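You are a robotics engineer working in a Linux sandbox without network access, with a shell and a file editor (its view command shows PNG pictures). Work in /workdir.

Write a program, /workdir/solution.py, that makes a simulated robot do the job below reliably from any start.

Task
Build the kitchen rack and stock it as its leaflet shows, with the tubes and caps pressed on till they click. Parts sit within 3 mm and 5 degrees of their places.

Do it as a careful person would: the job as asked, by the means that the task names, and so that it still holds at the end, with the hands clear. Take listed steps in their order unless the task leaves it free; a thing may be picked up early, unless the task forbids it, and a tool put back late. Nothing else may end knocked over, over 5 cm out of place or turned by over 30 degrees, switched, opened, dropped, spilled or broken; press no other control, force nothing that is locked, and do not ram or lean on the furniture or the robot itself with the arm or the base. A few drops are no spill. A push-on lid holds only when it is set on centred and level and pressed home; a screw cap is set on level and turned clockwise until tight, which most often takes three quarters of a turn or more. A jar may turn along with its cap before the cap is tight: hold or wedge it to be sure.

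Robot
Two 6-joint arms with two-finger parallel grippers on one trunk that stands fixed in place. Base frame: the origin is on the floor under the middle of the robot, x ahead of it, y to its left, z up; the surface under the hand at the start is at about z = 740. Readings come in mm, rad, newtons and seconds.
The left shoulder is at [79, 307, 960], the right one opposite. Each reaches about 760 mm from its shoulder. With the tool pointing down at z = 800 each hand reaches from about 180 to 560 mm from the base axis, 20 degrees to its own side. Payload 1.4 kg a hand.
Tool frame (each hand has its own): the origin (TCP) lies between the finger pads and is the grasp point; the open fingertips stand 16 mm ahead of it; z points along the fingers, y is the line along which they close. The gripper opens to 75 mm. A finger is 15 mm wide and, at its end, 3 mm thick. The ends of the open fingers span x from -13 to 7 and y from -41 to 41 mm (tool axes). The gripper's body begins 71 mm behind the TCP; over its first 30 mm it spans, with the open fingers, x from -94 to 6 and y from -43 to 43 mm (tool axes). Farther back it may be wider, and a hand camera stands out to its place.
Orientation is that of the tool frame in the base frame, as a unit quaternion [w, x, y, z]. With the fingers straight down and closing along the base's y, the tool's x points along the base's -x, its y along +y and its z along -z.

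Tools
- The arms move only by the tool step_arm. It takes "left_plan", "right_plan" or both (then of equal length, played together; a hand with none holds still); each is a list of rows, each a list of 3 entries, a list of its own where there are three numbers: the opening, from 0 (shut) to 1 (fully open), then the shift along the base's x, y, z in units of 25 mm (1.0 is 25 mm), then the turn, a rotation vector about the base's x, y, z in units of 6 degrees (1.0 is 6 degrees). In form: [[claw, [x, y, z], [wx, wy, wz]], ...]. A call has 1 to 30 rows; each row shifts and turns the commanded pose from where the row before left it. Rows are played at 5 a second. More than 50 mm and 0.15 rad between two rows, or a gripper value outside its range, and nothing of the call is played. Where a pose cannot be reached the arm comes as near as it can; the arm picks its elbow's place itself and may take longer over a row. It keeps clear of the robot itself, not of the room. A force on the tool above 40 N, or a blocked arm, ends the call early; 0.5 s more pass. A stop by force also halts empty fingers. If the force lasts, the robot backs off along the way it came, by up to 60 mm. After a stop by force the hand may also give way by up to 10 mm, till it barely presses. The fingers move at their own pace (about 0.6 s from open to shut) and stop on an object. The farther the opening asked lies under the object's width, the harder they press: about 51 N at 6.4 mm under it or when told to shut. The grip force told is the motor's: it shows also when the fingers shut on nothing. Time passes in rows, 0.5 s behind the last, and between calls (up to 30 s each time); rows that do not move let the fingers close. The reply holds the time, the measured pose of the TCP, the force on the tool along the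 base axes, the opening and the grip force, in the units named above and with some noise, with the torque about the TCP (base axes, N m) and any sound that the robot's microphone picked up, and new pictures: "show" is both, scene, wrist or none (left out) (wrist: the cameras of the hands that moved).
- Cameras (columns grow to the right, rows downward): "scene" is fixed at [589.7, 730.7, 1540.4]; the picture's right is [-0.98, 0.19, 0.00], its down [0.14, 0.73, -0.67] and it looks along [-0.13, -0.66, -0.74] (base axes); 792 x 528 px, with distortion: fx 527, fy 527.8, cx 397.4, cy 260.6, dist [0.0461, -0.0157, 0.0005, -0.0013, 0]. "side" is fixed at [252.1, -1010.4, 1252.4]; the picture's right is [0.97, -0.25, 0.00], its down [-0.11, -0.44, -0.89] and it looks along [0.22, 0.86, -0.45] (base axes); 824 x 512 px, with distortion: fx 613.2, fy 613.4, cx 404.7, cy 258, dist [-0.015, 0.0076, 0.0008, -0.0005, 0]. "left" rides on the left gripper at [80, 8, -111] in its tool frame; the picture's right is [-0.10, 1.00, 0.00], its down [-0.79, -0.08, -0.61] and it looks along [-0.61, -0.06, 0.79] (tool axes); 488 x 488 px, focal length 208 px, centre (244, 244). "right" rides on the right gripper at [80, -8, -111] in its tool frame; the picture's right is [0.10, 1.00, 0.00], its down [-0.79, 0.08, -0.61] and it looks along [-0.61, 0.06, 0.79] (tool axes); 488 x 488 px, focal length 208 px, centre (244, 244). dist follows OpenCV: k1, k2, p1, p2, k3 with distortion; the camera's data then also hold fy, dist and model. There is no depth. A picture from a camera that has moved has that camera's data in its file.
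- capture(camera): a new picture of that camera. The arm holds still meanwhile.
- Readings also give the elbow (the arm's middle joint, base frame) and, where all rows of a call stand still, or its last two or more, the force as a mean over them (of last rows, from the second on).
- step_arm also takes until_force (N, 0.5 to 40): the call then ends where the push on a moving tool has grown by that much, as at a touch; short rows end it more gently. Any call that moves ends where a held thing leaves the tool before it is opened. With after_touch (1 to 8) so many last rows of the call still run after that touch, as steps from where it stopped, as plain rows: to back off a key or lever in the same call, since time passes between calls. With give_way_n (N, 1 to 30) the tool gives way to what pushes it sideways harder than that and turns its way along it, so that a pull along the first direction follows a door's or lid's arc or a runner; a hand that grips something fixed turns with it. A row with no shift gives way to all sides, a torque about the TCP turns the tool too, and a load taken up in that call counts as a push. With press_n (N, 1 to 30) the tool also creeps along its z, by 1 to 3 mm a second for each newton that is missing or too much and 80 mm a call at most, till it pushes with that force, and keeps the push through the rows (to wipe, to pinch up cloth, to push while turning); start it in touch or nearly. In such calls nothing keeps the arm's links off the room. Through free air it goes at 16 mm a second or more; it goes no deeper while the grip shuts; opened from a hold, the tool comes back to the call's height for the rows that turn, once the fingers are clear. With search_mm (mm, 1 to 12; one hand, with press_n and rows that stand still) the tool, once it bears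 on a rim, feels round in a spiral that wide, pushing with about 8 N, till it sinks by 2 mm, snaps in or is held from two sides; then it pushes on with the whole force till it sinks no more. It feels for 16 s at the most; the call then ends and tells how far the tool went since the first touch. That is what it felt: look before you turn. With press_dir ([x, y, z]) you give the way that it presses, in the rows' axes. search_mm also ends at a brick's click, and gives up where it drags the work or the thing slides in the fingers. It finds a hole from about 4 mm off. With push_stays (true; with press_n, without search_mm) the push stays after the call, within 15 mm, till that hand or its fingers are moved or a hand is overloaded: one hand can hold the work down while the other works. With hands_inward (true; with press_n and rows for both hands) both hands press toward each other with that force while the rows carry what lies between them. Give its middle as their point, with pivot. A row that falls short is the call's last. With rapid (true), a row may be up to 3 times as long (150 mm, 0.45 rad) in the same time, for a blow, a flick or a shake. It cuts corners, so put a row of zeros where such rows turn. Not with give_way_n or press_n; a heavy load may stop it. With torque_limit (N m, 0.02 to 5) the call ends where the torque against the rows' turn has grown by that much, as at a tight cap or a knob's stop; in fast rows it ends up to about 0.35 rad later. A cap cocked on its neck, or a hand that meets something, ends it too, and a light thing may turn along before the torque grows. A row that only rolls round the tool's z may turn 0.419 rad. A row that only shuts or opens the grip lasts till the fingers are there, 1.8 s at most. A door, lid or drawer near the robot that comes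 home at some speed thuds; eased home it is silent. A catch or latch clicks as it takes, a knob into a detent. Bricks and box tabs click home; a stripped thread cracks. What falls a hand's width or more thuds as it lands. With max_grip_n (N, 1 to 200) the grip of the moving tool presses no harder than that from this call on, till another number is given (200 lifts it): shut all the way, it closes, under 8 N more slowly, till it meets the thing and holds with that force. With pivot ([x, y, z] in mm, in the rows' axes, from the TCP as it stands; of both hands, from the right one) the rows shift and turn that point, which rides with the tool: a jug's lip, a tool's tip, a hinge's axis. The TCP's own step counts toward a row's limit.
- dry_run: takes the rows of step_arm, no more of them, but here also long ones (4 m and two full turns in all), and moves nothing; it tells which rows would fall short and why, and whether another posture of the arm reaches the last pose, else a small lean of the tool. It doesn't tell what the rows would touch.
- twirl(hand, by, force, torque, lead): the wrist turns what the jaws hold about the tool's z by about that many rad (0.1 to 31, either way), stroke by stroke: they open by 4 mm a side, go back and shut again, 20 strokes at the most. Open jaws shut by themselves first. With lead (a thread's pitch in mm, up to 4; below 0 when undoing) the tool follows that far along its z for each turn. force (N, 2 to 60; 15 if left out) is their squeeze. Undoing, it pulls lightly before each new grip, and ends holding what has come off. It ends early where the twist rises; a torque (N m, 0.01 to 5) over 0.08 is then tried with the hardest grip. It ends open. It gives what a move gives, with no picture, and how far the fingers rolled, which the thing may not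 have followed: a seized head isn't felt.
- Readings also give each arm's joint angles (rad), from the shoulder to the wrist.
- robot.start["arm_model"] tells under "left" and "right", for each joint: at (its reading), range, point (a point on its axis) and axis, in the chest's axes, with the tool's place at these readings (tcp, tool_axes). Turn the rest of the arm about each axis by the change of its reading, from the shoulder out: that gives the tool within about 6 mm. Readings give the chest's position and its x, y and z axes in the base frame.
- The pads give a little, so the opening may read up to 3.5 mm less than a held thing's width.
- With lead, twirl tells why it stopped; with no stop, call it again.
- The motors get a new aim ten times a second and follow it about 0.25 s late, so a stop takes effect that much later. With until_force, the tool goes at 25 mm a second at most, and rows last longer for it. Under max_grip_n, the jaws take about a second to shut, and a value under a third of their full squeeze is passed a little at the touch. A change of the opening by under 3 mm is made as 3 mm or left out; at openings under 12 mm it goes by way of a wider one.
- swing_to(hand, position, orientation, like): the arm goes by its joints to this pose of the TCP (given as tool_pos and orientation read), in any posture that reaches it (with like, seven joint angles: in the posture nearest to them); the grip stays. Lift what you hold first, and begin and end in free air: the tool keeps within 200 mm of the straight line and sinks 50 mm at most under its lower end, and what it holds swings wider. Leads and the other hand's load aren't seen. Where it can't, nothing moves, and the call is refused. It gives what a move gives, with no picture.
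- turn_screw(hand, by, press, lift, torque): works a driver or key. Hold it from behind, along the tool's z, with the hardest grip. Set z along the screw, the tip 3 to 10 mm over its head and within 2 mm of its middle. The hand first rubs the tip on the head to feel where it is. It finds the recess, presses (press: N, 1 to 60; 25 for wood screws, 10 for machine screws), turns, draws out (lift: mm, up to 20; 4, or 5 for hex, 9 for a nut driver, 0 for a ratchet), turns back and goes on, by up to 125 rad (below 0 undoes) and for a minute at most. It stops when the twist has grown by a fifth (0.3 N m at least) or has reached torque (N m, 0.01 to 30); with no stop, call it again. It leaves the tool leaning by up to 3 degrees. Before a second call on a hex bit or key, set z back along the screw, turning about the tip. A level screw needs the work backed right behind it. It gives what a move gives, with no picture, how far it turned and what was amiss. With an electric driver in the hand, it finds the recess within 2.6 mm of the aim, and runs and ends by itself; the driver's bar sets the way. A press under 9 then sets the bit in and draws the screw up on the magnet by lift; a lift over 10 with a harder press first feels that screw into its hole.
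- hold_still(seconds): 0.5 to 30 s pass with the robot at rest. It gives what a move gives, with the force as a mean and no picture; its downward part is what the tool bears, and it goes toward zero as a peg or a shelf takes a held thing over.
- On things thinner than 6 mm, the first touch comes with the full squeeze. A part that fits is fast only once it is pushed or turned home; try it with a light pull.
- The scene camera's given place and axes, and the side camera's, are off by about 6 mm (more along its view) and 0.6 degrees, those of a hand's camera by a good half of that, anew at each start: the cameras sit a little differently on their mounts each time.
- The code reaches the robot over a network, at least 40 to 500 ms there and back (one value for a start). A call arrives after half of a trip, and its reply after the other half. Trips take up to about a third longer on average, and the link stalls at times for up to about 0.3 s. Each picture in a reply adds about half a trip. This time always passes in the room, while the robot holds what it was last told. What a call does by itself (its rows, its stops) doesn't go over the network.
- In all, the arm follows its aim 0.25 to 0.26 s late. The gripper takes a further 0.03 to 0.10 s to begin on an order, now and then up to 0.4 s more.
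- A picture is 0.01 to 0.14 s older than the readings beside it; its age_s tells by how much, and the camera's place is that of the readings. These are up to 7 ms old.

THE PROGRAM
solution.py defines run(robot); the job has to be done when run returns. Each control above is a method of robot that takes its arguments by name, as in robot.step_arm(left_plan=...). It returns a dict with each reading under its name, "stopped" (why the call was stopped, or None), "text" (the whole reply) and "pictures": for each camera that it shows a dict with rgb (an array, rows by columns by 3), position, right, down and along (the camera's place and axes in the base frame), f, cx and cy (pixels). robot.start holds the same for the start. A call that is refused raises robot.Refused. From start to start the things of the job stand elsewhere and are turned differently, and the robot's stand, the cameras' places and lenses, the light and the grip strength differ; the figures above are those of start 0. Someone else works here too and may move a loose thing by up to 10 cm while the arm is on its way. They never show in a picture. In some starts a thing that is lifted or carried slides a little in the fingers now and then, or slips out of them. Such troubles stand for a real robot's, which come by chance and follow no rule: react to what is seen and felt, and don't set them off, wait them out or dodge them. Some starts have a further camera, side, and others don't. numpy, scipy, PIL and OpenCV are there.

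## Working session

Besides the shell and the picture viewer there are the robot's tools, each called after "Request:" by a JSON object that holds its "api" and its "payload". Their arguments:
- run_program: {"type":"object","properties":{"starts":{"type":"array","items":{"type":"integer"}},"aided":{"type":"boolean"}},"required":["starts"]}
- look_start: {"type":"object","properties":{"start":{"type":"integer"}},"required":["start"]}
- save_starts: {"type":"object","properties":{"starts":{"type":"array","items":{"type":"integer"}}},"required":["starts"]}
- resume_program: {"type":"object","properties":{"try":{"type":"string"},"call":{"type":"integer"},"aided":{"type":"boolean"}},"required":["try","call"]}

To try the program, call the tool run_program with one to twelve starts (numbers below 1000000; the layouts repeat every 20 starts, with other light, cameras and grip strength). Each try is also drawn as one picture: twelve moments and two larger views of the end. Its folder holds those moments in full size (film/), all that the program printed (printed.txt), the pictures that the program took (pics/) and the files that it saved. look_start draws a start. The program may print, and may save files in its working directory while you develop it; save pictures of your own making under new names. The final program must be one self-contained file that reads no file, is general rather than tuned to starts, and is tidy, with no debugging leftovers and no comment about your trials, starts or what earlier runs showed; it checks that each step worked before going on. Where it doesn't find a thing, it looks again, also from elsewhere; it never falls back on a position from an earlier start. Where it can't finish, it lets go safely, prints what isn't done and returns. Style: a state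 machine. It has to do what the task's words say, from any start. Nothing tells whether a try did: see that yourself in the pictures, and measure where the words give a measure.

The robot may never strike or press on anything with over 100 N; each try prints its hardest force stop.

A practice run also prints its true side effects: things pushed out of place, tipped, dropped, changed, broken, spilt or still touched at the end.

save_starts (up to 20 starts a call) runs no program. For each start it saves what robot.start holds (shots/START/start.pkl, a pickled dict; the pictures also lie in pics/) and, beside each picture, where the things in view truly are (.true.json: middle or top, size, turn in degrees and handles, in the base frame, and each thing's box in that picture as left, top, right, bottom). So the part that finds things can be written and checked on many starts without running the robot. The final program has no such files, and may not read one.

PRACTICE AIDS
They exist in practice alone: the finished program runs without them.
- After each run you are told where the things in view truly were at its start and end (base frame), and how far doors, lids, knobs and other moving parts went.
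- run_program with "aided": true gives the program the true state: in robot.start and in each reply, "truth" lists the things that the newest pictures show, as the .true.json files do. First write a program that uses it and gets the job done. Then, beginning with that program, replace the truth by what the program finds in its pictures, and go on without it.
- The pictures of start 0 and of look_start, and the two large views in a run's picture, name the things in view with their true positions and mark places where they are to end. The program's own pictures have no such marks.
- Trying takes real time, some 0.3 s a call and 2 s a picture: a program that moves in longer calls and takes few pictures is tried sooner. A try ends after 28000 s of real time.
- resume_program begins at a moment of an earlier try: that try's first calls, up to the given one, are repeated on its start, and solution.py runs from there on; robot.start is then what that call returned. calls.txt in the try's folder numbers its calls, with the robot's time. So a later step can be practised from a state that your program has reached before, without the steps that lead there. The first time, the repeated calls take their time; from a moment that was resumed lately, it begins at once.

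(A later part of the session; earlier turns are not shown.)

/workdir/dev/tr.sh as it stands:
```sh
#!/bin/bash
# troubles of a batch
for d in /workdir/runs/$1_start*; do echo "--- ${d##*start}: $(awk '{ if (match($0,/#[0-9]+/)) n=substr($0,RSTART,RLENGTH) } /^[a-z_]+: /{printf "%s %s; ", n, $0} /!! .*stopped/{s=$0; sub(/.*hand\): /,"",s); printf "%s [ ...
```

```bash
cd /workdir; cat src/p9_job.py src/p6z_scout.py
```

```text
# ---------------------------------------------------------------- the state machine

MOST_TROUBLES, MOST_MOVES = 30, 70


class Job:
    """Each state is a method that does its work, checks it and returns the next state."""

    def __init__(self, robot):
        self.robot, self.cell, self.plan = robot, None, None
        self.move, self.unfound = None, set()
        self.overviews = self.troubles = self.moves = 0

    def run(self):
        state = self.look_around
        while state is not None:
            state = self.step(state)

    def step(self, state):
        try:
            return state()
        except (Trouble, self.robot.Refused) as trouble:
            print(f"{state.__name__}: {trouble}")
            self.troubles += 1
            return self.recover if self.troubles < MOST_TROUBLES else self.give_up

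    def look_around(self):
        self.cell = Handler(self.robot)
        self.plan, self.overviews = Planner(self.cell), self.overviews + 1
        agreed = self.cell.overview(self.cell.arms[1 - self.overviews % 2])
        return self.find_parts if agreed or self.overviews > 2 else self.look_around

    def find_parts(self):
        self.cell.survey()
        self.cell.map_table()
        self.unfound = set(self.cell.lacking())
        return self.choose

    def choose(self):
        step = self.plan.next_step()
        if step is None:
            return self.finish
        if not self.unfound.issuperset(self.cell.lacking()):
            return self.find_parts
        if "base" in self.unfound or all(p.kind != step[0] for p in self.plan.stock):
            self.troubles += MOST_TROUBLES // 4
            raise Trouble("not found: " + ", ".join(sorted(self.unfound)))
        self.move, self.moves = self.plan.next_move(), self.moves + 1
        if self.moves > MOST_MOVES:
            return self.give_up
        if self.move is None:
            for part in self.plan.stock:
                if part.kind == step[0]:
                    part.sightings = 1
                    part.loosen(lying_doubt(part.kind, part.pose, 10, 8))
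            self.troubles += 2
            raise Trouble(f"no way to bring a {step[0]}")
        return self.tow if isinstance(self.move, Tow) else self.take

    def tow(self):
        self.cell.drag(self.move)
        self.plan.note_failure(self.move)
        self.move = None
        return self.choose

    def take(self):
        self.cell.take(self.move)
        return self.bring

    def bring(self):
        self.cell.bring(self.move)
        return self.fit

    def fit(self):
        cell, move = self.cell, self.move
        pressed = move.tray is not None and clicks(move.part.kind)
        aims = (0,) if move.tray is None else (0, 3, -3, 6, -6) if pressed else (0, 0, 0)
        for attempt, beyond in enumerate(aims):
            move = move._replace(beyond=beyond)
            if attempt:
                cell.line_up(move)
            if cell.press_on(move) if pressed else cell.lower(move, 1.4 + 0.5 * attempt):
                return self.release
        raise Trouble(f"the {move.part.kind} does not go home")

    def release(self):
        move = self.move
        self.cell.release(move)
        if move.tray is not None and not self.cell.in_place(move):
            move.part.put(move.part.pose, spread(4, 3, 0.5, 2))
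            raise Trouble(f"the {move.part.kind} is off its place")
        self.move = None
        return self.choose

    def recover(self):
        cell = self.cell
        if self.move is not None:
            self.plan.note_failure(self.move)
            self.move = None
        for arm in cell.arms:
            cell.free_hand(arm)
        if cell.bumped:
            cell.find_rack()
        return self.find_parts

    def finish(self):
        for arm in self.cell.arms:
            self.cell.park(arm)
        print("The rack is built and stocked.")

    def give_up(self):
        cell = self.cell
        for arm in cell.arms:
            with contextlib.suppress(Trouble, cell.robot.Refused):
                cell.free_hand(arm)
            with contextlib.suppress(Trouble, cell.robot.Refused):
                if arm.held is not None:
                    cell.set_down(arm)
                cell.park(arm)
        undone = [f"{len(places)} x {step[0]}" for step in STEPS if (places := self.plan.open_places(*step))]
        print("Not done: " + ", ".join(undone) if undone else "The rack is built and stocked.")


def run(robot):
    Job(robot).run()
# ---------------------------------------------------------------- keeping track of the parts

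STOCK = {"base": 1, "orange shelf": 1, "pink box": 1, "blue box": 1, "yellow box": 1, "beige shelf": 1,
         "cap": 4, "long tube": 4, "short tube": 4}
UNKNOWN = (300, 60)
OVERVIEWS = [(300, 380, 20, 10), (480, 380, 25, 22), (500, 230, -20, 25), (320, 180, -15, 8)]
CAP_OVER = shift(z=CAP_HEIGHT) @ spin(0, np.pi)


class Part(Thing):
    """A part of the job. Its evidence tells that a tube is a long one, or that a cap's mouth is where it is taken to be."""

    def __init__(self, belief, kind, pose, doubt, evidence):
        super().__init__(belief, kind, SHAPES[kind], pose, doubt)
        self.sightings, self.evidence = 1, evidence

    @property
    def sure(self):
        return self.sightings >= 2 and (abs(self.evidence) > 1.1 or not self.shape.small)

    @property
    def middle(self):
        return apply(self.pose, self.shape.middle[None])[0]

    @property
    def upright(self):
        return bool(abs(self.pose[2, 2]) > 0.7)

    @property
    def raised(self):
        """Whether it lies on something other than the table."""
        rest = min(ways_to_lie(self.kind), key=lambda way: abs(way[2, 2] - self.upright))
        return bool(self.middle[2] > apply(rest, self.shape.middle[None])[0, 2] + 3.5)


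class Scout(Cell):
    """Finds the parts on the table, and finds them again when they have moved or fallen."""

    def __init__(self, robot):
        super().__init__(robot)
        self.bare, self.lost, self.losses = np.zeros(TABLE_GRID.shape[:2]), {}, 0
        self.probe = Thing(self.belief, "probe", None, frame(), np.ones(6))
        for arm in self.arms:
            self.measure(self.picture(robot.start, arm.camera), arm.fingers)

    @property
    def loose(self):
        return [p for p in self.parts if p.parent is None]

    @property
    def rack(self):
        return next(p for p in self.parts if p.kind == "base")

    @property
    def hands(self):
        return [arm.fingers for arm in self.arms]

    def carried_by(self, tray):
        return [p for p in self.parts if p.parent is tray]

    def lacking(self):
        return [kind for kind, n in STOCK.items() if sum(p.kind == kind and p.sure for p in self.parts) < n]

    def lose(self, part):
        """Notes where a part was last known; till it has been sought, the arms keep well above that place."""
        self.parts.remove(part)
        self.losses += 1
        terrain = Terrain(self.solids(), part.shape, part.middle)
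        top = terrain.height(terrain.place + around(24) * np.arange(0, 100, 8)[:, None, None]).max()
        self.lost.setdefault(part.kind, terrain.place + Z * top)
        if part.parent is not None:
            self.unsafe.append((slab(130, 130, 55), frame(p=terrain.place + Z * top)))

    def colours(self, picture, kind, but=None):
        """Other things are left out of the rating, unless they lie behind the part."""
        def behind(thing):
            eye, target = apply(inverse(thing.pose), np.array([picture.camera.place, but.middle]))
            return norm(target - eye) < thing.shape.depth(eye, unit(target - eye)[None])[0] < np.inf

        others = [p for p in self.parts if p is not but and not (but and but.raised and behind(p))]
        return Colours(picture, kind, picture.covered(others + self.hands))

    def review(self, picture, part):
        """Checks a loose part against a picture: True if it is seen, False if it is gone, None if that can't be told."""
        if norm(part.place - picture.camera.place) > 650 or self.carried_by(part):
            return None
        fit = self.fit(picture, part, [(lying_doubt(part.kind, part.pose, 10, 8, *(4, 4) * part.raised), 0.12)])
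        if fit.count == 0:
            return None
        verdict = self.colours(picture, part.kind, part).judge(picture.camera.pose @ fit.pose)
        mirrors = part.shape.shiny and part.raised
        if fit.good and (mirrors or verdict.filled > (0.45, 0.2, 0.08)[part.sure + int(fit.quality > 0.65)]):
            fit.accept()
            part.sightings = min(part.sightings + (verdict.in_view > 0.5), 3)
            if part.shape.small and verdict.in_view > 0.75 and abs(part.evidence) < 2.5:
                (self.weigh_mouth if part.kind == "cap" else self.weigh_length)(picture, part)
            return True
        if verdict.in_view < 0.7 or (part.sure and fit.quality > (0.35 if verdict.filled > 0.2 else 0.55)):
            return None
        part.sightings = min(part.sightings - 1, 1)
        if part.sightings <= 0 or verdict.filled < 0.2:
            self.lose(part)
        return False

    def weigh_length(self, picture, tube):
        """Adds what the colours and the edges at a tube's ends tell of its length."""
        vote, poses = self.colours(picture, tube.kind, tube).tube_lengths(tube.pose)
        vote = 0.6 * (vote - 0.15)
        for sign, (kind, pose) in zip((1, -1), poses.items()):
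            fit = Fit(picture, self.probe_at(kind, pose, lying_doubt(kind, pose, 3, 3)), self.screens(tube))
            for end in (1, -1) if fit.count else ():
                weight = fit.outline.weight * (end * fit.outline.points[:, 2] > SHAPES[kind].high[2] - 0.01)
                vote += sign * 1.3 * weight @ (fit.met - 0.4) / max(weight.sum(), 2)
        tube.evidence += np.clip(vote, -1, 1)
        kind = "long tube" if tube.evidence > 0 else "short tube"
        if kind != tube.kind:
            tube.kind, tube.shape = kind, SHAPES[kind]
            tube.put(poses[kind], lying_doubt(kind, poses[kind], *UNKNOWN))
            self.first_fit(picture, tube).accept()

    def weigh_mouth(self, picture, cap):
        """Adds what a cap's nearer end tells of the way round that it lies: its mouth is dark within."""
        pose = inverse(picture.camera.pose) @ cap.pose
        facing = unit(inverse(pose)[:3, 3] - cap.shape.middle)[2]
        if abs(facing) > 0.45:
            end = Z * CAP_HEIGHT * (facing > 0)
            inner, outer = (picture.lookup(picture.light, apply(pose, end + around(12) * r)).mean() for r in (4, 10))
            cap.evidence += np.sign(facing) * np.clip((inner / outer - 0.87) / 0.1, -1, 1)
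        if cap.evidence < 0:
            cap.local, cap.evidence = cap.local @ CAP_OVER, -cap.evidence
            self.belief.replace(cap.at, self.belief.columns(cap.at, adjoint(inverse(CAP_OVER))))

    def probe_at(self, kind, pose, doubt):
        self.probe.shape = SHAPES[kind]
        self.probe.put(pose, doubt)
        return self.probe

    def first_fit(self, picture, thing):
        return Fit(picture, thing, self.screens(thing), roughly_there=True)

    def take_up(self, picture, kind, pose, doubt, evidence):
        part = Part(self.belief, kind, pose, doubt, evidence)
        self.parts.append(part)
        self.first_fit(picture, part).accept()
        return part

    def discover(self, picture, kind, rest, odd):
        """Takes up the parts of a kind that lie in this way on the table and are not yet known."""
        colours, small = self.colours(picture, kind), SHAPES[kind].small
        for pose in guesses(colours, rest, 12 if small else 3):
            if Space(self.solids()).gaps(apply(pose, colours.shape.middle[None]), 0)[0] < 6:
                continue
            if family(kind) == "tube":
                vote, poses = colours.tube_lengths(pose)
                kind = "long tube" if vote > 0 else "short tube"
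                pose = poses[kind]
            doubt = lying_doubt(kind, pose, *UNKNOWN)
            fit = self.first_fit(picture, self.probe_at(kind, pose, doubt))
            verdict = self.colours(picture, kind).judge(picture.camera.pose @ fit.pose)
            if small:
                found = fit.quality > (0.72 if kind == "cap" else 0.5) and verdict.filled > 0.55 and verdict.worst_border > 0.35
            else:
                found = fit.quality > 0.68 and verdict.worst_filled > 0.5
            if found and verdict.in_view > (0.75 if small else 0.55):
                part = self.take_up(picture, kind, pose, doubt, 2.5 * (kind == "cap" and not odd))
                if family(kind) == "tube":
                    self.weigh_length(picture, part)
                if not small:
                    break

    def discover_fallen(self, picture, kind, place):
        """Takes up a part that fell near a place, however it lies or leans on what is there."""
        shape, known, found = SHAPES[kind], Space(self.solids()), []
        terrain = Terrain(self.solids(), shape, place)
        covered = picture.covered([p for p in self.parts if p.kind == "cap"] + self.hands)
        if shape.shiny:
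            rater = Contours(picture, kind, covered | self.known_edges(picture))
        else:
            rater = Colours(picture, kind, covered, anywhere=True)
        for rest, lean in itertools.product(ways_to_lie(kind), (0, 12)):
            for pose in guesses(rater, rest, 10, terrain, lean * DEG) if not (lean and shape.small and rest[2, 2] > 0.5) else ():
                doubt = lying_doubt(kind, pose, *UNKNOWN, 2 + lean, 0.5 + lean)
                for _ in range(2):
                    start, fit = pose, self.first_fit(picture, self.probe_at(kind, pose, doubt))
                    pose = picture.camera.pose @ fit.pose
                sunk = (terrain.lower(pose) - pose)[2, 3]
                if fit.count > shape.radius / 4 + 12 and sunk > -12 and clearance(known, shape, pose) > -7:
                    found.append((fit.quality - lean / 200, rater.rate(pose[None])[0], start, doubt))
        for quality, rating, pose, doubt in sorted(found, key=lambda each: -each[0] - each[1]):
            if quality > least_quality(kind) + 0.15 and rating > 0.25:
                return self.take_up(picture, kind, pose, doubt, {"long tube": 3, "short tube": -3}.get(kind, 0))

    def known_edges(self, picture):
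        """The pixels at which the known parts have their edges."""
        mask, to_camera = np.zeros(picture.light.shape, np.uint8), inverse(picture.camera.pose)
        for part in self.parts:
            pose = to_camera @ part.pose
            outline = Outline(picture, part.shape, pose, [(shape, to_camera @ at) for shape, at in self.screens(part)])
            along = outline.normal[:, ::-1] * (1, -1) * outline.half[:, None] * 1.3
            cv2.polylines(mask, np.int32(np.stack([outline.pixels(pose) + s * along for s in (1, -1)], 1) + 0.5), False, 1, 4)
        return mask > 0

    def best_matches(self, picture):
        """The loose parts that together fit a picture best; one false first match would mislead a camera that is in doubt."""
        def chain(parts):
            score, matched = 0, []
            with self.belief.on_trial():
                for part in parts:
                    fit = self.fit(picture, part)
                    if fit.good and fit.quality > 0.6:
                        fit.accept()
                        score += (fit.quality - 0.4) * fit.count ** 0.5 - 0.05 * fit.surprise ** 2
                        matched.append(part)
            return score, matched

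        counts = {p: self.fit(picture, p).count for p in self.loose if norm(p.place - picture.camera.place) < 650}
        near = sorted((p for p in counts if counts[p] > 0), key=lambda p: -counts[p])
        best = (0, [])
        for first in near[:8]:
            if len(best[1]) < max(3, 0.7 * len(near)):
                best = max(best, chain([first] + [p for p in near if p is not first]), key=lambda each: each[0])
        return best[1]

    def scan(self, picture, odd=False, first=()):
        """Takes in all that a picture shows of the table; odd also looks for parts that have fallen."""
        for part in dict.fromkeys([*first, *sorted(self.loose, key=lambda p: (not p.sure, -p.shape.radius))]):
            self.review(picture, part)
        picture.silhouettes.clear()
        for kind, place in self.lost.items():
            if odd and sum(p.kind == kind for p in self.parts) < STOCK[kind]:
                self.discover_fallen(picture, kind, place)
        for kind in dict.fromkeys(k.replace("long", "short") for k in self.lacking()):
            for rest in ways_to_lie(kind)[:None if odd else 1]:
                self.discover(picture, kind, rest, odd)
        local = apply(inverse(picture.camera.pose), TABLE_GRID)
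        clear = picture.wood * ~picture.covered(self.hands)
        self.bare = np.maximum(self.bare, picture.lookup(clear, local) * (norm(local) < 800))

    def inspect(self, target, distance, odd=False, toward=None):
        """Scans a picture of a place, taken along the given way or from a side that is chosen by chance."""
        toward = aimed(self.rng.uniform(0, 2 * np.pi), 20 * DEG)[:3, 2] if toward is None else toward
        for arm in sorted(self.arms, key=lambda arm: -arm.side * (target[1] + self.rng.normal() * 50)):
            with contextlib.suppress(Trouble):
                return self.scan(self.view(arm, target, distance, toward), odd)

    def examine(self, part):
        """Takes a closer look at a part; a cap that lies on its side is seen from one of its ends."""
        if part.kind == "cap" and not part.upright:
            self.inspect(part.middle, 250, toward=part.pose[:3, 2] * self.rng.choice((-1, 1)) - Z)
        else:
            self.inspect(part.middle, 290)

    def overview(self, first):
        """Scans the whole table from above, from one arm's end to the other's; False if the pictures disagree."""
        self.play(first, hold=1)
        for arm, views in (first, OVERVIEWS), (self.other(first), OVERVIEWS[::-1]):
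            for x, y, azimuth, tilt in views:
                with contextlib.suppress(Trouble):
                    self.park(self.other(arm))
                    self.travel(arm, shift(x, y * arm.side, 1005) @ aimed(azimuth * arm.side * DEG, tilt * DEG))
                    picture = self.look(arm)
                    self.measure(picture, arm.fingers)
                    self.scan(picture, first=self.best_matches(picture))
        return self.losses <= 3

    def survey(self):
        """Looks again, and from elsewhere, until every part is known for sure."""
        places = [np.array([x, y, TABLE_Z]) for y in (420, 150, -420, -150) for x in (360, 620)]
        asked = collections.Counter()
        for _ in range(32):
            lacking = [family(kind) for kind in self.lacking()]
            if not lacking:
                break
            for kind in "long tube", "short tube":
                tubes = [p for p in self.loose if p.kind == kind and p.sure]
                if sum(p.kind == kind and p.sure for p in self.parts) > STOCK[kind] and "tube" in lacking:
                    min(tubes, key=lambda p: abs(p.evidence)).evidence *= 0.1
            unsure = [p for p in self.loose if not p.sure and family(p.kind) in lacking]
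            lost = [kind for kind in self.lost if family(kind) in lacking and asked[kind] < 5 + asked["table"] // 2]
            if unsure and asked[unsure[0]] >= 5:
                self.parts.remove(unsure[0])
            elif unsure:
                asked[unsure[0]] += 1
                self.examine(unsure[0])
            elif lost:
                aside = self.rng.normal(size=3) * (20, 20, 0) * min(asked[lost[0]], 3)
                asked[lost[0]] += 1
                self.inspect(self.lost[lost[0]] + aside, 280 if SHAPES[lost[0]].small else 330, odd=True)
            else:
                asked["table"] += 1
                self.inspect(places[asked["table"] % len(places)] + self.rng.normal(size=3) * (40, 60, 0), 330, odd=True)
        self.lost, self.unsafe = {kind: place for kind, place in self.lost.items() if kind in self.lacking()}, []
        for part in self.loose:
            if not part.sure and part.kind not in self.lacking():
                self.parts.remove(part)

    def relocate(self, picture, thing, whole, poses, doubt):
        """Tries poses of a whole for the one at which a thing on it best fits a picture; False if none does."""
        def fit_at(pose):
            whole.put(pose, doubt)
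            return Fit(picture, thing, self.screens(thing))

        fit = fit_at(poses[np.argmax([(fit.quality - 0.4) * fit.count for fit in map(fit_at, poses)])])
        found = fit.count > thing.shape.radius / 3 and fit.quality > least_quality(thing.kind) + 0.15
        if found:
            fit.accept()
        else:
            whole.put(poses[0], doubt)
        return found

    def find_rack(self):
        """Seeks the rack around where it stood, by the edges of its top tray; a bare base is checked like any loose part."""
        trays = [p for p in self.parts if family(p.kind) == "shelf" and p.parent is not None]
        if any(p.parent is not None for p in self.parts):
            tray, offsets = max([self.rack, *trays], key=lambda p: p.place[2]), itertools.product(range(-120, 121, 30), repeat=2)
            poses = [moved(self.rack.local, (*offset, 0)) for offset in sorted(offsets, key=np.linalg.norm)]
            for arm in sorted(self.arms, key=lambda arm: -arm.side * tray.place[1]):
                with contextlib.suppress(Trouble):
                    if self.relocate(self.view(arm, tray.middle, 300, -Z), tray, self.rack, poses, spread(12, 0.2, 0.05, 10)):
                        break
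        elif "base" not in self.lacking():
            self.rack.sightings = 1
        self.bumped = False

    def map_table(self):
        """Works out how far each place is from where the table has not been seen, and from where something may stand."""
        covered = Space(self.solids()).gaps(TABLE_GRID + 14 * Z, 0) < 12
        self.bare = np.maximum(self.bare, covered)
        doubtful = cv2.morphologyEx(cv2.medianBlur(np.uint8(self.bare < 0.6), 5), cv2.MORPH_OPEN, np.ones((7, 7), np.uint8)) > 0
        self.to_edge = distance_transform_edt(~doubtful) * GRID_STEP
        far = doubtful & ((TABLE_GRID[..., 0] > 600) | (np.abs(TABLE_GRID[..., 1]) > 680))
        self.to_unseen = (distance_transform_edt(~far) - distance_transform_edt(far)) * GRID_STEP + 20
```

```bash
cd /workdir; cat src/p8_skills.py src/p6_cell.py
```

```text
# ---------------------------------------------------------------- handling the parts

BETWEEN_PADS = np.array([1, 0, 1, 0, 1, 0])
IN_HAND = np.array([1.0, 0.25, 1.0, 0.4 * DEG, 1.0 * DEG, 0.4 * DEG])
SLIDE = np.array([4.0, 0.2, 4.0, 0.5 * DEG, 5 * DEG, 0.5 * DEG])
SLIDES = [(0.35 * SLIDE, 0.05), (SLIDE, 0.15), (2.5 * SLIDE, 0.2)]
RACK_SLIPS = [(spread(8, 0, 0, 5), 0.25)]
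BOX_GRIP, FULL_GRIP = 14, 200
PRESS_FORCES = (16, 21, 26, 30, 34, 38, 42, 46, 52, 58)


class Handler(Scout):
    """Takes, carries, fits and tows parts, and checks each time that it worked."""

    def __init__(self, robot):
        super().__init__(robot)
        self.way_back = None

    def confirm(self, arm, part):
        """Looks whether a part and its neighbours still lie where they did, and measures them; grazing views are left out."""
        picture, kind, before = self.look(arm), part.kind, part.place
        near = [p for p in self.loose if norm(p.place - part.place) < p.shape.radius + part.shape.radius + 90
                and (p is part or unit(picture.camera.place - p.middle)[2] > 0.3)]
        seen = {p: self.review(picture, p) for p in sorted(near, key=lambda p: (p.shape.shiny, -p.shape.radius))}
        if seen[part] is False or not set(seen) <= set(self.parts) or part.kind != kind or norm(part.place - before) > 18:
            raise Trouble(f"things have moved around the {kind}")
        return seen[part]

    def holds(self, arm):
        width = GRIPS[arm.held.kind].width
        return max(width - 4.5, 1.0) < arm.opening < width + 3.5

    def take(self, move):
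        """Grips a part and lifts it."""
        arm, part, grip = move.arm, move.part, GRIPS[move.part.kind].poses[move.grip]
        self.park(self.other(arm))
        self.travel(arm, moved(part.pose @ move.hold, Z * HOVER), move.opening)
        part.loosen(lying_doubt(part.kind, part.pose, 3, 3))
        seen = self.confirm(arm, part)
        if arm.joints(moved(part.pose @ move.hold, np.outer((0, 22), Z)))[1].min() < LEAST_SLACK - 2:
            raise Trouble(f"the {part.kind} is out of reach")
        self.approach(arm, moved(part.pose @ move.hold, Z * 22))
        if not (self.confirm(arm, part) or seen):
            part.sightings = 1
            raise Trouble(f"the {part.kind} can't be made out")
        lay, tool = part.pose, part.pose @ move.hold
        self.approach(arm, tool)
        self.settle(arm, tool)
        gentle = family(part.kind) == "box"
        self.play(arm, claw=0, hold=7 if gentle else 3, max_grip_n=BOX_GRIP if gentle else FULL_GRIP)
        doubt = adjoint(inverse(arm.pose)) @ (part.jacobian() - arm.jacobian())
        self.belief.replace(part.at, adjoint(grip) @ (doubt * BETWEEN_PADS[:, None]))
        part.local, part.parent = nudge(twist_of(inverse(arm.pose) @ tool) * BETWEEN_PADS) @ inverse(grip), arm
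        part.loosen(IN_HAND, grip)
        arm.held, self.way_back = part, move._replace(goal=part.pose, rest=lay, turn=frame(), release=move.opening, tray=None)
        if not self.holds(arm):
            raise Trouble(f"the grip on the {part.kind} failed")
        self.approach(arm, moved(arm.pose, Z * HOVER), step=10)
        self.watch(move, [])

    def watch(self, move, marks):
        """Measures the held part, which may have slid, and the things that it is guided by."""
        arm, part = move.arm, move.part
        picture = self.look(arm)
        if not self.holds(arm):
            raise Trouble(f"the {part.kind} slipped out")
        self.measure(picture, part, SLIDES, GRIPS[part.kind].poses[move.grip])
        return [self.measure(picture, mark, RACK_SLIPS * (mark is move.tray)) for mark in marks]

    def marks(self, move):
        """The parts of the rack that show where a move is to end."""
        if move.tray is None:
            return []
        below = [] if move.tray.parent is None else [move.tray.parent]
        return [move.tray] + below + [p for p in self.carried_by(move.tray) if p is not move.part]

    def over(self, move, height):
        """The tool's pose with the held part this far above its goal, and as far beyond it, seen from the camera, as the move asks."""
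        goal = move.goal if move.tray is None else move.tray.pose @ shift(*move.place)
        tool = goal @ move.turn @ inverse(move.part.local)
        across = unit(np.cross(tool[:3, 1], Z))
        return moved(tool, Z * height - move.beyond * across * np.sign(across @ tool[:3, :3] @ move.arm.camera.local[:3, 3]))

    def miss(self, move):
        """The way from its goal to the held part."""
        return (move.part.pose - self.over(move, 0) @ move.part.local)[:3, 3]

    def bring(self, move):
        """Carries the held part to just above its goal, and lines it up there by sight."""
        self.travel(move.arm, self.over(move, HOVER))
        self.watch(move, self.marks(move))
        if move.tray is not None:
            self.line_up(move)

    def line_up(self, move):
        """Always comes from above, in short steps, since the hand strays whenever its joints turn round."""
        arm, low = move.arm, 6 if family(move.part.kind) == "box" else 16
        for _ in range(3):
            seen = []
            for steps in (16, 10), (6, 3):
                for above in steps:
                    self.approach(arm, self.over(move, low + above))
                seen += self.watch(move, self.marks(move))
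            if not any(seen):
                self.bumped = True
                raise Trouble("the rack is not where it stood")
            if norm(self.miss(move)[:2]) < 2.5:
                break
        for above in np.linspace(1.5, 0, 5):
            self.approach(arm, self.over(move, low + above), hold=2)
            if norm(self.miss(move)[:2]) < 0.8:
                break

    def slide_in(self, move, heights, guided=-np.inf):
        """Lowers the held part by short steps till it meets something, and tells how high it then is.

        Each step is aimed anew, but from the height at which a peg or tube guides it."""
        arm, free = move.arm, move.arm.force[2]
        for height in heights:
            left = self.miss(move)[2]
            if left > height + 1.5 or height > 10:
                self.approach(arm, self.over(move, height) if left > guided else moved(arm.pose, Z * (height - left)), hold=2)
            if arm.force[2] > free + 9 and self.miss(move)[2] > height + 1.5:
                break
        return self.miss(move)[2]

    def pushing(self, arm, command, point, force):
        """The command that adds a downward force at a point of the tool."""
        return link_frames(arm.side, bearing_down(arm.side, joints_for(arm.side, command)[0], point, force))[-1]

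    def press_on(self, move):
        """Slides a tube or cap over its peg and presses harder and harder till it clicks."""
        arm = move.arm
        self.sounds.clear()
        on_the_peg = self.slide_in(move, (14, 12, 9, 5, 2), 11) < 11
        light = arm.command if on_the_peg else arm.reading
        for force in PRESS_FORCES * int(on_the_peg):
            push = blend(arm.command, self.pushing(arm, light, move.part.local[:3, 3], force), 2)
            too_far = norm((push[-1] - arm.reading)[:3, 3]) > MOST_LEAD
            stuck = self.miss(move)[2] > 7 and force > PRESS_FORCES[1]
            if self.clicked() or stuck or too_far or not self.reaches(arm, push):
                break
            self.play(arm, push, hold=2)
        self.play(arm, blend(arm.command, light, 3), hold=2)
        self.rack.loosen(spread(1.5, 0.1, 0.02, 0.7))
        if self.clicked() and self.miss(move)[2] > 3:
            self.approach(arm, self.over(move, 0), hold=1)
        return self.clicked()

    def clicked(self):
        return "snap" in "".join(self.sounds)

    def lower(self, move, tolerance=np.inf):
        """Lowers a tray or a box, or a small part that goes on the table, till it rests; a box is not pressed, or it would slide."""
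        if move.tray is None:
            self.approach(move.arm, self.over(move, 13))
            self.settle(move.arm, self.over(move, 13), 2.0)
            return self.slide_in(move, (8, 4, 1, -1)) < 8
        if family(move.part.kind) == "shelf":
            return self.slide_in(move, (13, 11, 8, 4, -1, -1), 9) < 5
        return self.slide_in(move, (4, 2, 0.5, 1.5)) < 5 and norm(self.miss(move)[:2]) < tolerance

    def release(self, move):
        """Lets go of the part at its goal, draws back and looks whether it is there."""
        arm, part = move.arm, move.part
        self.play(arm, claw=move.release, hold=3, max_grip_n=FULL_GRIP)
        arm.held = None
        if move.tray is None:
            part.put(move.rest, lying_doubt(part.kind, move.rest, 4, 3))
        else:
            doubt = {"box": spread(2, 0.2, 0.05, 1.5), "shelf": spread(0.7, 2, 1, 0.4)}.get(family(part.kind), spread(0.3, 0.7, 0.4, 0.01))
            part.put(shift(*move.place) @ move.turn, doubt, move.tray)
        self.approach(arm, moved(arm.pose, Z * HOVER))
        picture = self.look(arm)
        if move.tray is None:
            self.review(picture, part)
        for thing in self.marks(move) + [part] * (move.tray is not None):
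            self.measure(picture, thing, RACK_SLIPS * (thing is move.tray))

    def in_place(self, move):
        """Whether a part that was let go on the rack sits well within what the task allows."""
        miss = twist_of(inverse(shift(*move.place) @ move.turn) @ move.part.local)
        return clicks(move.part.kind) or (norm(miss[:2]) < 2.0 and abs(miss[2]) < 3 and norm(miss[3:]) < 3 * DEG)

    def set_down(self, arm):
        """Lowers what a hand holds right where it is, and lets go."""
        lowest = apply(arm.held.pose, arm.held.shape.corners)[:, 2].min()
        self.glide(arm, moved(arm.pose, Z * (TABLE_Z - lowest)), step=6, until_force=12)
        self.play(arm, claw=arm.opening + 16, hold=3)
        arm.held = None
        self.glide(arm, moved(arm.pose, Z * HOVER))

    def free_hand(self, arm):
        """Draws a hand up and away after a trouble; what it holds goes back to where it lay."""
        self.play(arm, hold=2)
        if arm.held is not None and not self.holds(arm):
            self.lose(arm.held)
            arm.held = None
            self.play(arm, claw=max(self.way_back.release, arm.opening + 10), hold=3, max_grip_n=FULL_GRIP)
        arm.command = arm.reading
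        places, radii = arm.balls(arm.q, arm.opening, arm.load)
        if self.space(arm).gaps(places, radii).min() < 5 or (places[:, 2] - radii).min() < TRAVEL_FLOOR:
            self.glide(arm, moved(arm.pose, Z * 35))
        if arm.held is not None:
            self.bring(self.way_back)
            self.lower(self.way_back)
            self.release(self.way_back)

    def drag(self, tow):
        """Sets the shut fingers behind an edge of a part, slides it along and looks how far it came."""
        arm, part = tow.arm, tow.part
        self.park(self.other(arm))
        self.travel(arm, moved(part.pose @ tow.hook, Z * 30), 0)
        part.loosen(lying_doubt(part.kind, part.pose, 3, 3))
        self.confirm(arm, part)
        self.approach(arm, moved(part.pose @ tow.hook, Z * 10))
        self.confirm(arm, part)
        self.approach(arm, part.pose @ tow.hook, hold=1)
        start, count = arm.command, int(norm(tow.way) / 6) + 1
        way = tow.way + unit(tow.way) * 6
        rows = [self.pushing(arm, moved(start, way * k / count), FINGERTIP_POINT, 2) for k in range(count + 1)]
        if self.play(arm, rows, hold=1)["stopped"]:
            self.glide(arm, moved(arm.pose, Z * HOVER))
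        else:
            self.play(arm, [moved(start, way - unit(way) * 4 + Z * up) for up in (5, 20, HOVER)])
        poses = [*tow.swept[::-2], part.pose]
        part.sightings = 1 + self.relocate(self.look(arm), part, part, poses, lying_doubt(part.kind, part.pose, 10, 6))
# ---------------------------------------------------------------- moving and looking

class Trouble(Exception):
    """A step did not go as planned; the state machine looks again and retries."""


def least_quality(kind):
    """Tubes mirror the table, so that some of their edges never show; the fingers show all of theirs."""
    return {"tube": 0.45, "fingers": 0.68}.get(family(kind), 0.5)


def rows_of(arm, commands, hold=0):
    """Commanded poses as rows of steps that are short enough, followed by rows that stand still."""
    poses = [arm.command]
    for pose in commands:
        way = twist_of(inverse(poses[-1]) @ pose)
        poses += list(blend(poses[-1], pose, int(max(norm(way[:3]) / 48, norm(way[3:]) / 0.145)) + 1))
    poses += poses[-1:] * hold
    return [[arm.claw, ((b - a)[:3, 3] / 25).tolist(), (twist_of(b @ inverse(a))[3:] / (6 * DEG)).tolist()]
            for a, b in zip(poses, poses[1:])]


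class Cell:
    """The robot with all it knows of the table."""

    def __init__(self, robot):
        self.robot, self.belief, self.rng = robot, Belief(), np.random.default_rng(0)
        self.arms = [Arm(self.belief, name, robot.start) for name in ("left", "right")]
        self.parts, self.sounds, self.to_unseen, self.unsafe, self.bumped = [], [], None, [], False
        self.table_colours = {arm.name: Picture(robot.start["pictures"][arm.name], arm.camera, USUAL_TABLE).true_table_colour(arm.fingers)
                              for arm in self.arms}

    def other(self, arm):
        return self.arms[arm is self.arms[0]]

    def solids(self, without=()):
        return [(p.shape, p.pose) for p in self.parts if p not in without]

    def space(self, arm=None, without=(), more=()):
        """Obstacles; those for a moving arm include the other one as it stands."""
        solids = self.solids([*without, arm and arm.held]) + [*more, *self.unsafe, (ROBOT_STAND, frame())]
        other = arm and self.other(arm)
        return Space(solids, other and other.balls(other.q, other.opening), self.to_unseen)

    def play(self, arm, commands=(), claw=None, hold=0, show="none", **options):
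        """Sends commanded poses to an arm, and takes in the readings."""
        arm.claw = arm.claw if claw is None else float(np.clip(claw / FULL_OPENING, 0, 1))
        rows = rows_of(arm, commands, hold)
        for first in range(0, len(rows), 30):
            last = first + 30 >= len(rows)
            reply = self.robot.step_arm(**{arm.name + "_plan": rows[first:first + 30]}, show=show if last else "none", **options)
            for each in self.arms:
                each.read(reply)
            self.sounds.append(str(reply.get("heard", "")))
            if reply["stopped"] or f"{arm.name} hand out of reach" in reply["text"]:
                arm.command, self.bumped = arm.reading, self.bumped or "force" in str(reply["stopped"])
                if arm.held is not None and "left the tool" in reply["text"]:
                    raise Trouble(f"the {arm.held.kind} slipped out")
                return reply
        arm.command = [arm.command, *commands][-1]
        return reply

    def reaches(self, arm, commands):
        return "fall short" not in self.robot.dry_run(**{arm.name + "_plan": rows_of(arm, commands)})["text"]

    def glide(self, arm, pose, step=15.0, **options):
        """A straight move; the command keeps the lead that it has on the soft joints."""
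        goal = arm.reading_for(pose)
        goal = frame(goal[:3, :3] @ arm.reading[:3, :3].T @ arm.command[:3, :3], (goal - arm.reading + arm.command)[:3, 3])
        way = twist_of(inverse(arm.command) @ goal)
        swing = joint_distance(*joints_for(arm.side, np.array([arm.command, goal]))[0])
        n = int(max(norm(way[:3]), 200 * norm(way[3:]), swing / 3) / step) + 1
        ends = np.r_[8 * np.arange(1, n), 8 * n - np.array([3, 1, 0] if n > 1 else [0])] - 1
        return self.play(arm, blend(arm.command, goal, 8 * n)[ends], **options)

    def approach(self, arm, pose, **options):
        if self.glide(arm, pose, **options)["stopped"]:
            raise Trouble(f"the {arm.name} hand met something")

    def settle(self, arm, pose, tolerance=1.0, tries=4):
        """Small corrections, until the hand is at the pose; one that makes it bear on something is taken back."""
        free = arm.force[2]
        for _ in range(tries):
            miss, before = twist_of(inverse(arm.pose) @ pose), arm.command
            if np.hypot(norm(miss[:3]), 50 * norm(miss[3:])) < tolerance:
                break
            self.approach(arm, pose, hold=1)
            if arm.force[2] > free + 14:
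                self.play(arm, [before], hold=1)
                break

    def travel(self, arm, pose, claw=None):
        """A long move by a free way; the fingers go to a new opening where they have room for it."""
        widest = max(arm.opening, claw or 0)
        for room in (32, 32, 24, 24, 17, 17, 11):
            route = find_route(arm, arm.joints(pose)[0], self.space(arm), room, widest, self.rng)
            if route is not None:
                break
        else:
            raise Trouble(f"no free way for the {arm.name} arm")
        path = np.vstack([arm.q] + [joint_path(a, b, 2)[1:] for a, b in zip(route, route[1:])])
        tools = link_frames(arm.side, path)[-1]
        turn = norm(np.diff(tools[:, :3, :3], axis=0).reshape(-1, 9)) / 2 ** 0.5
        way = np.cumsum(np.r_[0, np.maximum(norm(np.diff(tools[:, :3, 3], axis=0)), turn * 340)])
        top, stops = min(38.0 if arm.held is None else 28.0, 1.2 * room), [way[-1]]
        while stops[-1] > 0:
            stops.append(stops[-1] - min(top, 4 + 0.7 * (way[-1] - stops[-1]), 10 + 0.5 * stops[-1]))
        rows = np.unique(np.searchsorted(way, stops))
        legs = [(rows, None)]
        if claw is not None and abs(claw - arm.claw * FULL_OPENING) > 1:
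            space = self.space(arm)
            room = np.min([space.gaps(*arm.balls(path[rows], w), within=20).min(1) for w in (0, widest / 2, widest)], 0)
            at = room.argmax()
            legs = [(rows[:at + 1], None), (np.r_[rows[at], rows[at], rows[at:]], claw)]
        arm.command = arm.reading
        if any(self.play(arm, tools[leg], opening)["stopped"] for leg, opening in legs) or norm((arm.pose - pose)[:3, 3]) > 40:
            raise Trouble(f"the {arm.name} arm was stopped on its way")

    def picture(self, reply, camera):
        return Picture(reply["pictures"][camera.kind], camera, self.table_colours[camera.kind])

    def screens(self, thing):
        """Whatever may hide the thing."""
        others = [p for p in self.parts if norm(p.place - thing.place) < 420] + [arm.fingers for arm in self.arms]
        return [(p.shape, p.pose) for p in others if p is not thing]

    def fit(self, picture, thing, slips=(), axes=np.eye(4)):
        """Fits a thing to a picture; where that goes badly and a slip explains it, the slip is taken as real.

        Each slip is given as (doubt, price): it has to better the fit by that much. What is on the rack slips with the whole rack."""
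        least, whole = least_quality(thing.kind), thing
        while isinstance(whole.parent, Thing):
            whole = whole.parent
        fit, doubt = Fit(picture, thing, self.screens(thing)), self.belief.P[whole.at, whole.at].copy()
        best, kept = fit.quality - 0.03 * fit.surprise - (fit.surprise > 6), doubt
        for slip, price in slips if fit.count > 0 and (fit.quality < least + 0.15 or fit.surprise > 3.5) else ():
            whole.loosen(slip, axes)
            other = Fit(picture, thing, self.screens(thing))
            well_seen = other.count > max(12, thing.shape.radius / 3 * (whole.parent is None))
            if well_seen and other.quality > max(least + 0.1, best + price):
                fit, best, kept = other, other.quality - price, self.belief.P[whole.at, whole.at].copy()
            self.belief.P[whole.at, whole.at] = doubt
        self.belief.P[whole.at, whole.at] = kept
        fit.good = fit.quality > least and fit.surprise < 6
        return fit

    def measure(self, picture, thing, slips=(), axes=np.eye(4)):
        """Takes in a thing's fit to a picture if it is good."""
        fit = self.fit(picture, thing, slips, axes)
        if fit.good:
            fit.accept()
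        return fit.good

    def look(self, arm, hold=2):
        return self.picture(self.play(arm, hold=hold, show="wrist"), arm.camera)

    def idle(self, arm):
        """Whether the arm is parked."""
        return norm(arm.pose[:3, 3] - arm.berth[:3, 3]) < 40

    def park(self, arm):
        """Takes an arm up and out of the other's way."""
        if not self.idle(arm):
            self.travel(arm, arm.berth)

    def view(self, arm, target, distance, toward):
        """Takes a picture of a place from well above the table, looking as nearly along the given way as the arm can."""
        azimuth, tilt, roll = np.mgrid[0:360:30, 0:61:10, 0:360:30].reshape(3, -1) * DEG
        sight = frame(p=target) @ aimed(azimuth, tilt) @ spin(2, roll)
        tools = sight @ shift(z=-distance) @ spin(0, -22 * DEG) @ inverse(arm.camera.local)
        q, slack = arm.joints(tools)
        cost = angle_between(sight[:, :3, 2], toward) / DEG + joint_distance(q, arm.q) / 40 + 12 * np.abs(q[:, 5])
        order = [i for i in np.argsort(cost) if slack[i] > 15 and tools[i, 2, 3] > TABLE_Z + 120][:150]
        if order:
            self.park(self.other(arm))
            places, radii = arm.balls(q[order], FULL_OPENING, arm.load)
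            free = (self.space(arm).gaps(places, radii) > 25).all(1) & (places[..., 2] - radii > TABLE_Z + 95).all(1)
            if free.any():
                self.travel(arm, tools[order[free.argmax()]], FULL_OPENING if arm.held is None else None)
                return self.look(arm)
        raise Trouble(f"the {arm.name} arm can't look there")
```

```bash
cd /workdir/dev; ./tr.sh 032 | cut -c1-900
```

```text
--- 61: #52 take: moved long tube; #157 take: moved long tube; 
--- 63: #621 release: the pink box is off its place; #887 choose: no way to bring a yellow box; #893 choose: no way to bring a yellow box; #897 choose: no way to bring a yellow box; #901 choose: no way to bring a yellow box; #905 choose: no way to bring a yellow box; #909 choose: no way to bring a yellow box; #916 choose: no way to bring a yellow box; #922 choose: no way to bring a yellow box; #926 choose: no way to bring a yellow box; #930 choose: no way to bring a yellow box; 
--- 64: #21 take: moved cap; #452 take: moved short tube; 
--- 67: 
--- 68: #54 [the held thied pos]; #54 bring: the base slipped out; #92 take: moved short tube; #343 [the held thied pos]; #343 bring: the blue box slipped out; #362 choose: not found: blue box; 
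--- 69: 
--- 70: #216 take: the yellow box is out of reach; #303 [the force on 40 N ]; #303 take: the left arm was stopped on its way; #305 [the force on 40 N ]; #348 take: the yellow box is out of reach; #352 [the force on 40 N ]; #500 release: the blue box is off its place; #698 [the arm was s now ]; #792 release: the pink box is off its place; #924 [the force on 42 N ]; #955 [the force on 40 N ]; 
--- 71: 
--- 72: #491 take: moved short tube; #790 [the force on 41 N ]; #803 fit: the rack is not where it stood; #851 take: the grip on the cap failed; #870 [the force on 46 N ]; #870 take: the left hand met something; #900 fit: the cap does not go home; #935 fit: the cap does not go home; #935 recover: the left arm was stopped on its way; #972 [the force on 41 N ]; #972 fit: the left hand met something; #1017 fit: the cap does not go home; #1017 recover: the left arm was stopped on its way; #1050 [the force on 46 N ]; #1050 fit: the left hand met something; #1088 [the force on 41 N ]; #1088 fit: the left hand met something; #1128 fit: the cap does not go home; #1164 fit: the cap does not go home; #1194 [the force on 42 N ]; #1194 fit: the left hand met something; #1227 [the force on 42 N ]; #1227 fit: the left hand met something; #1268 [the force on 41 N ]; #1268 fit: the left hand met somethi
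--- 74: #536 take: moved pink box; 
--- 75: #360 take: moved blue box; 
--- 76: #605 fit: the short tube does not go home; #625 [the force on 49 N ]; #625 take: the right hand met something; #693 [the arm was s now ]; #693 fit: the right hand met something; #777 take: moved short tube; #787 choose: no way to bring a short tube; #856 choose: not found: short tube; #862 choose: no way to bring a short tube; #866 choose: no way to bring a short tube; #870 choose: no way to bring a short tube; #880 choose: no way to bring a short tube; 
```

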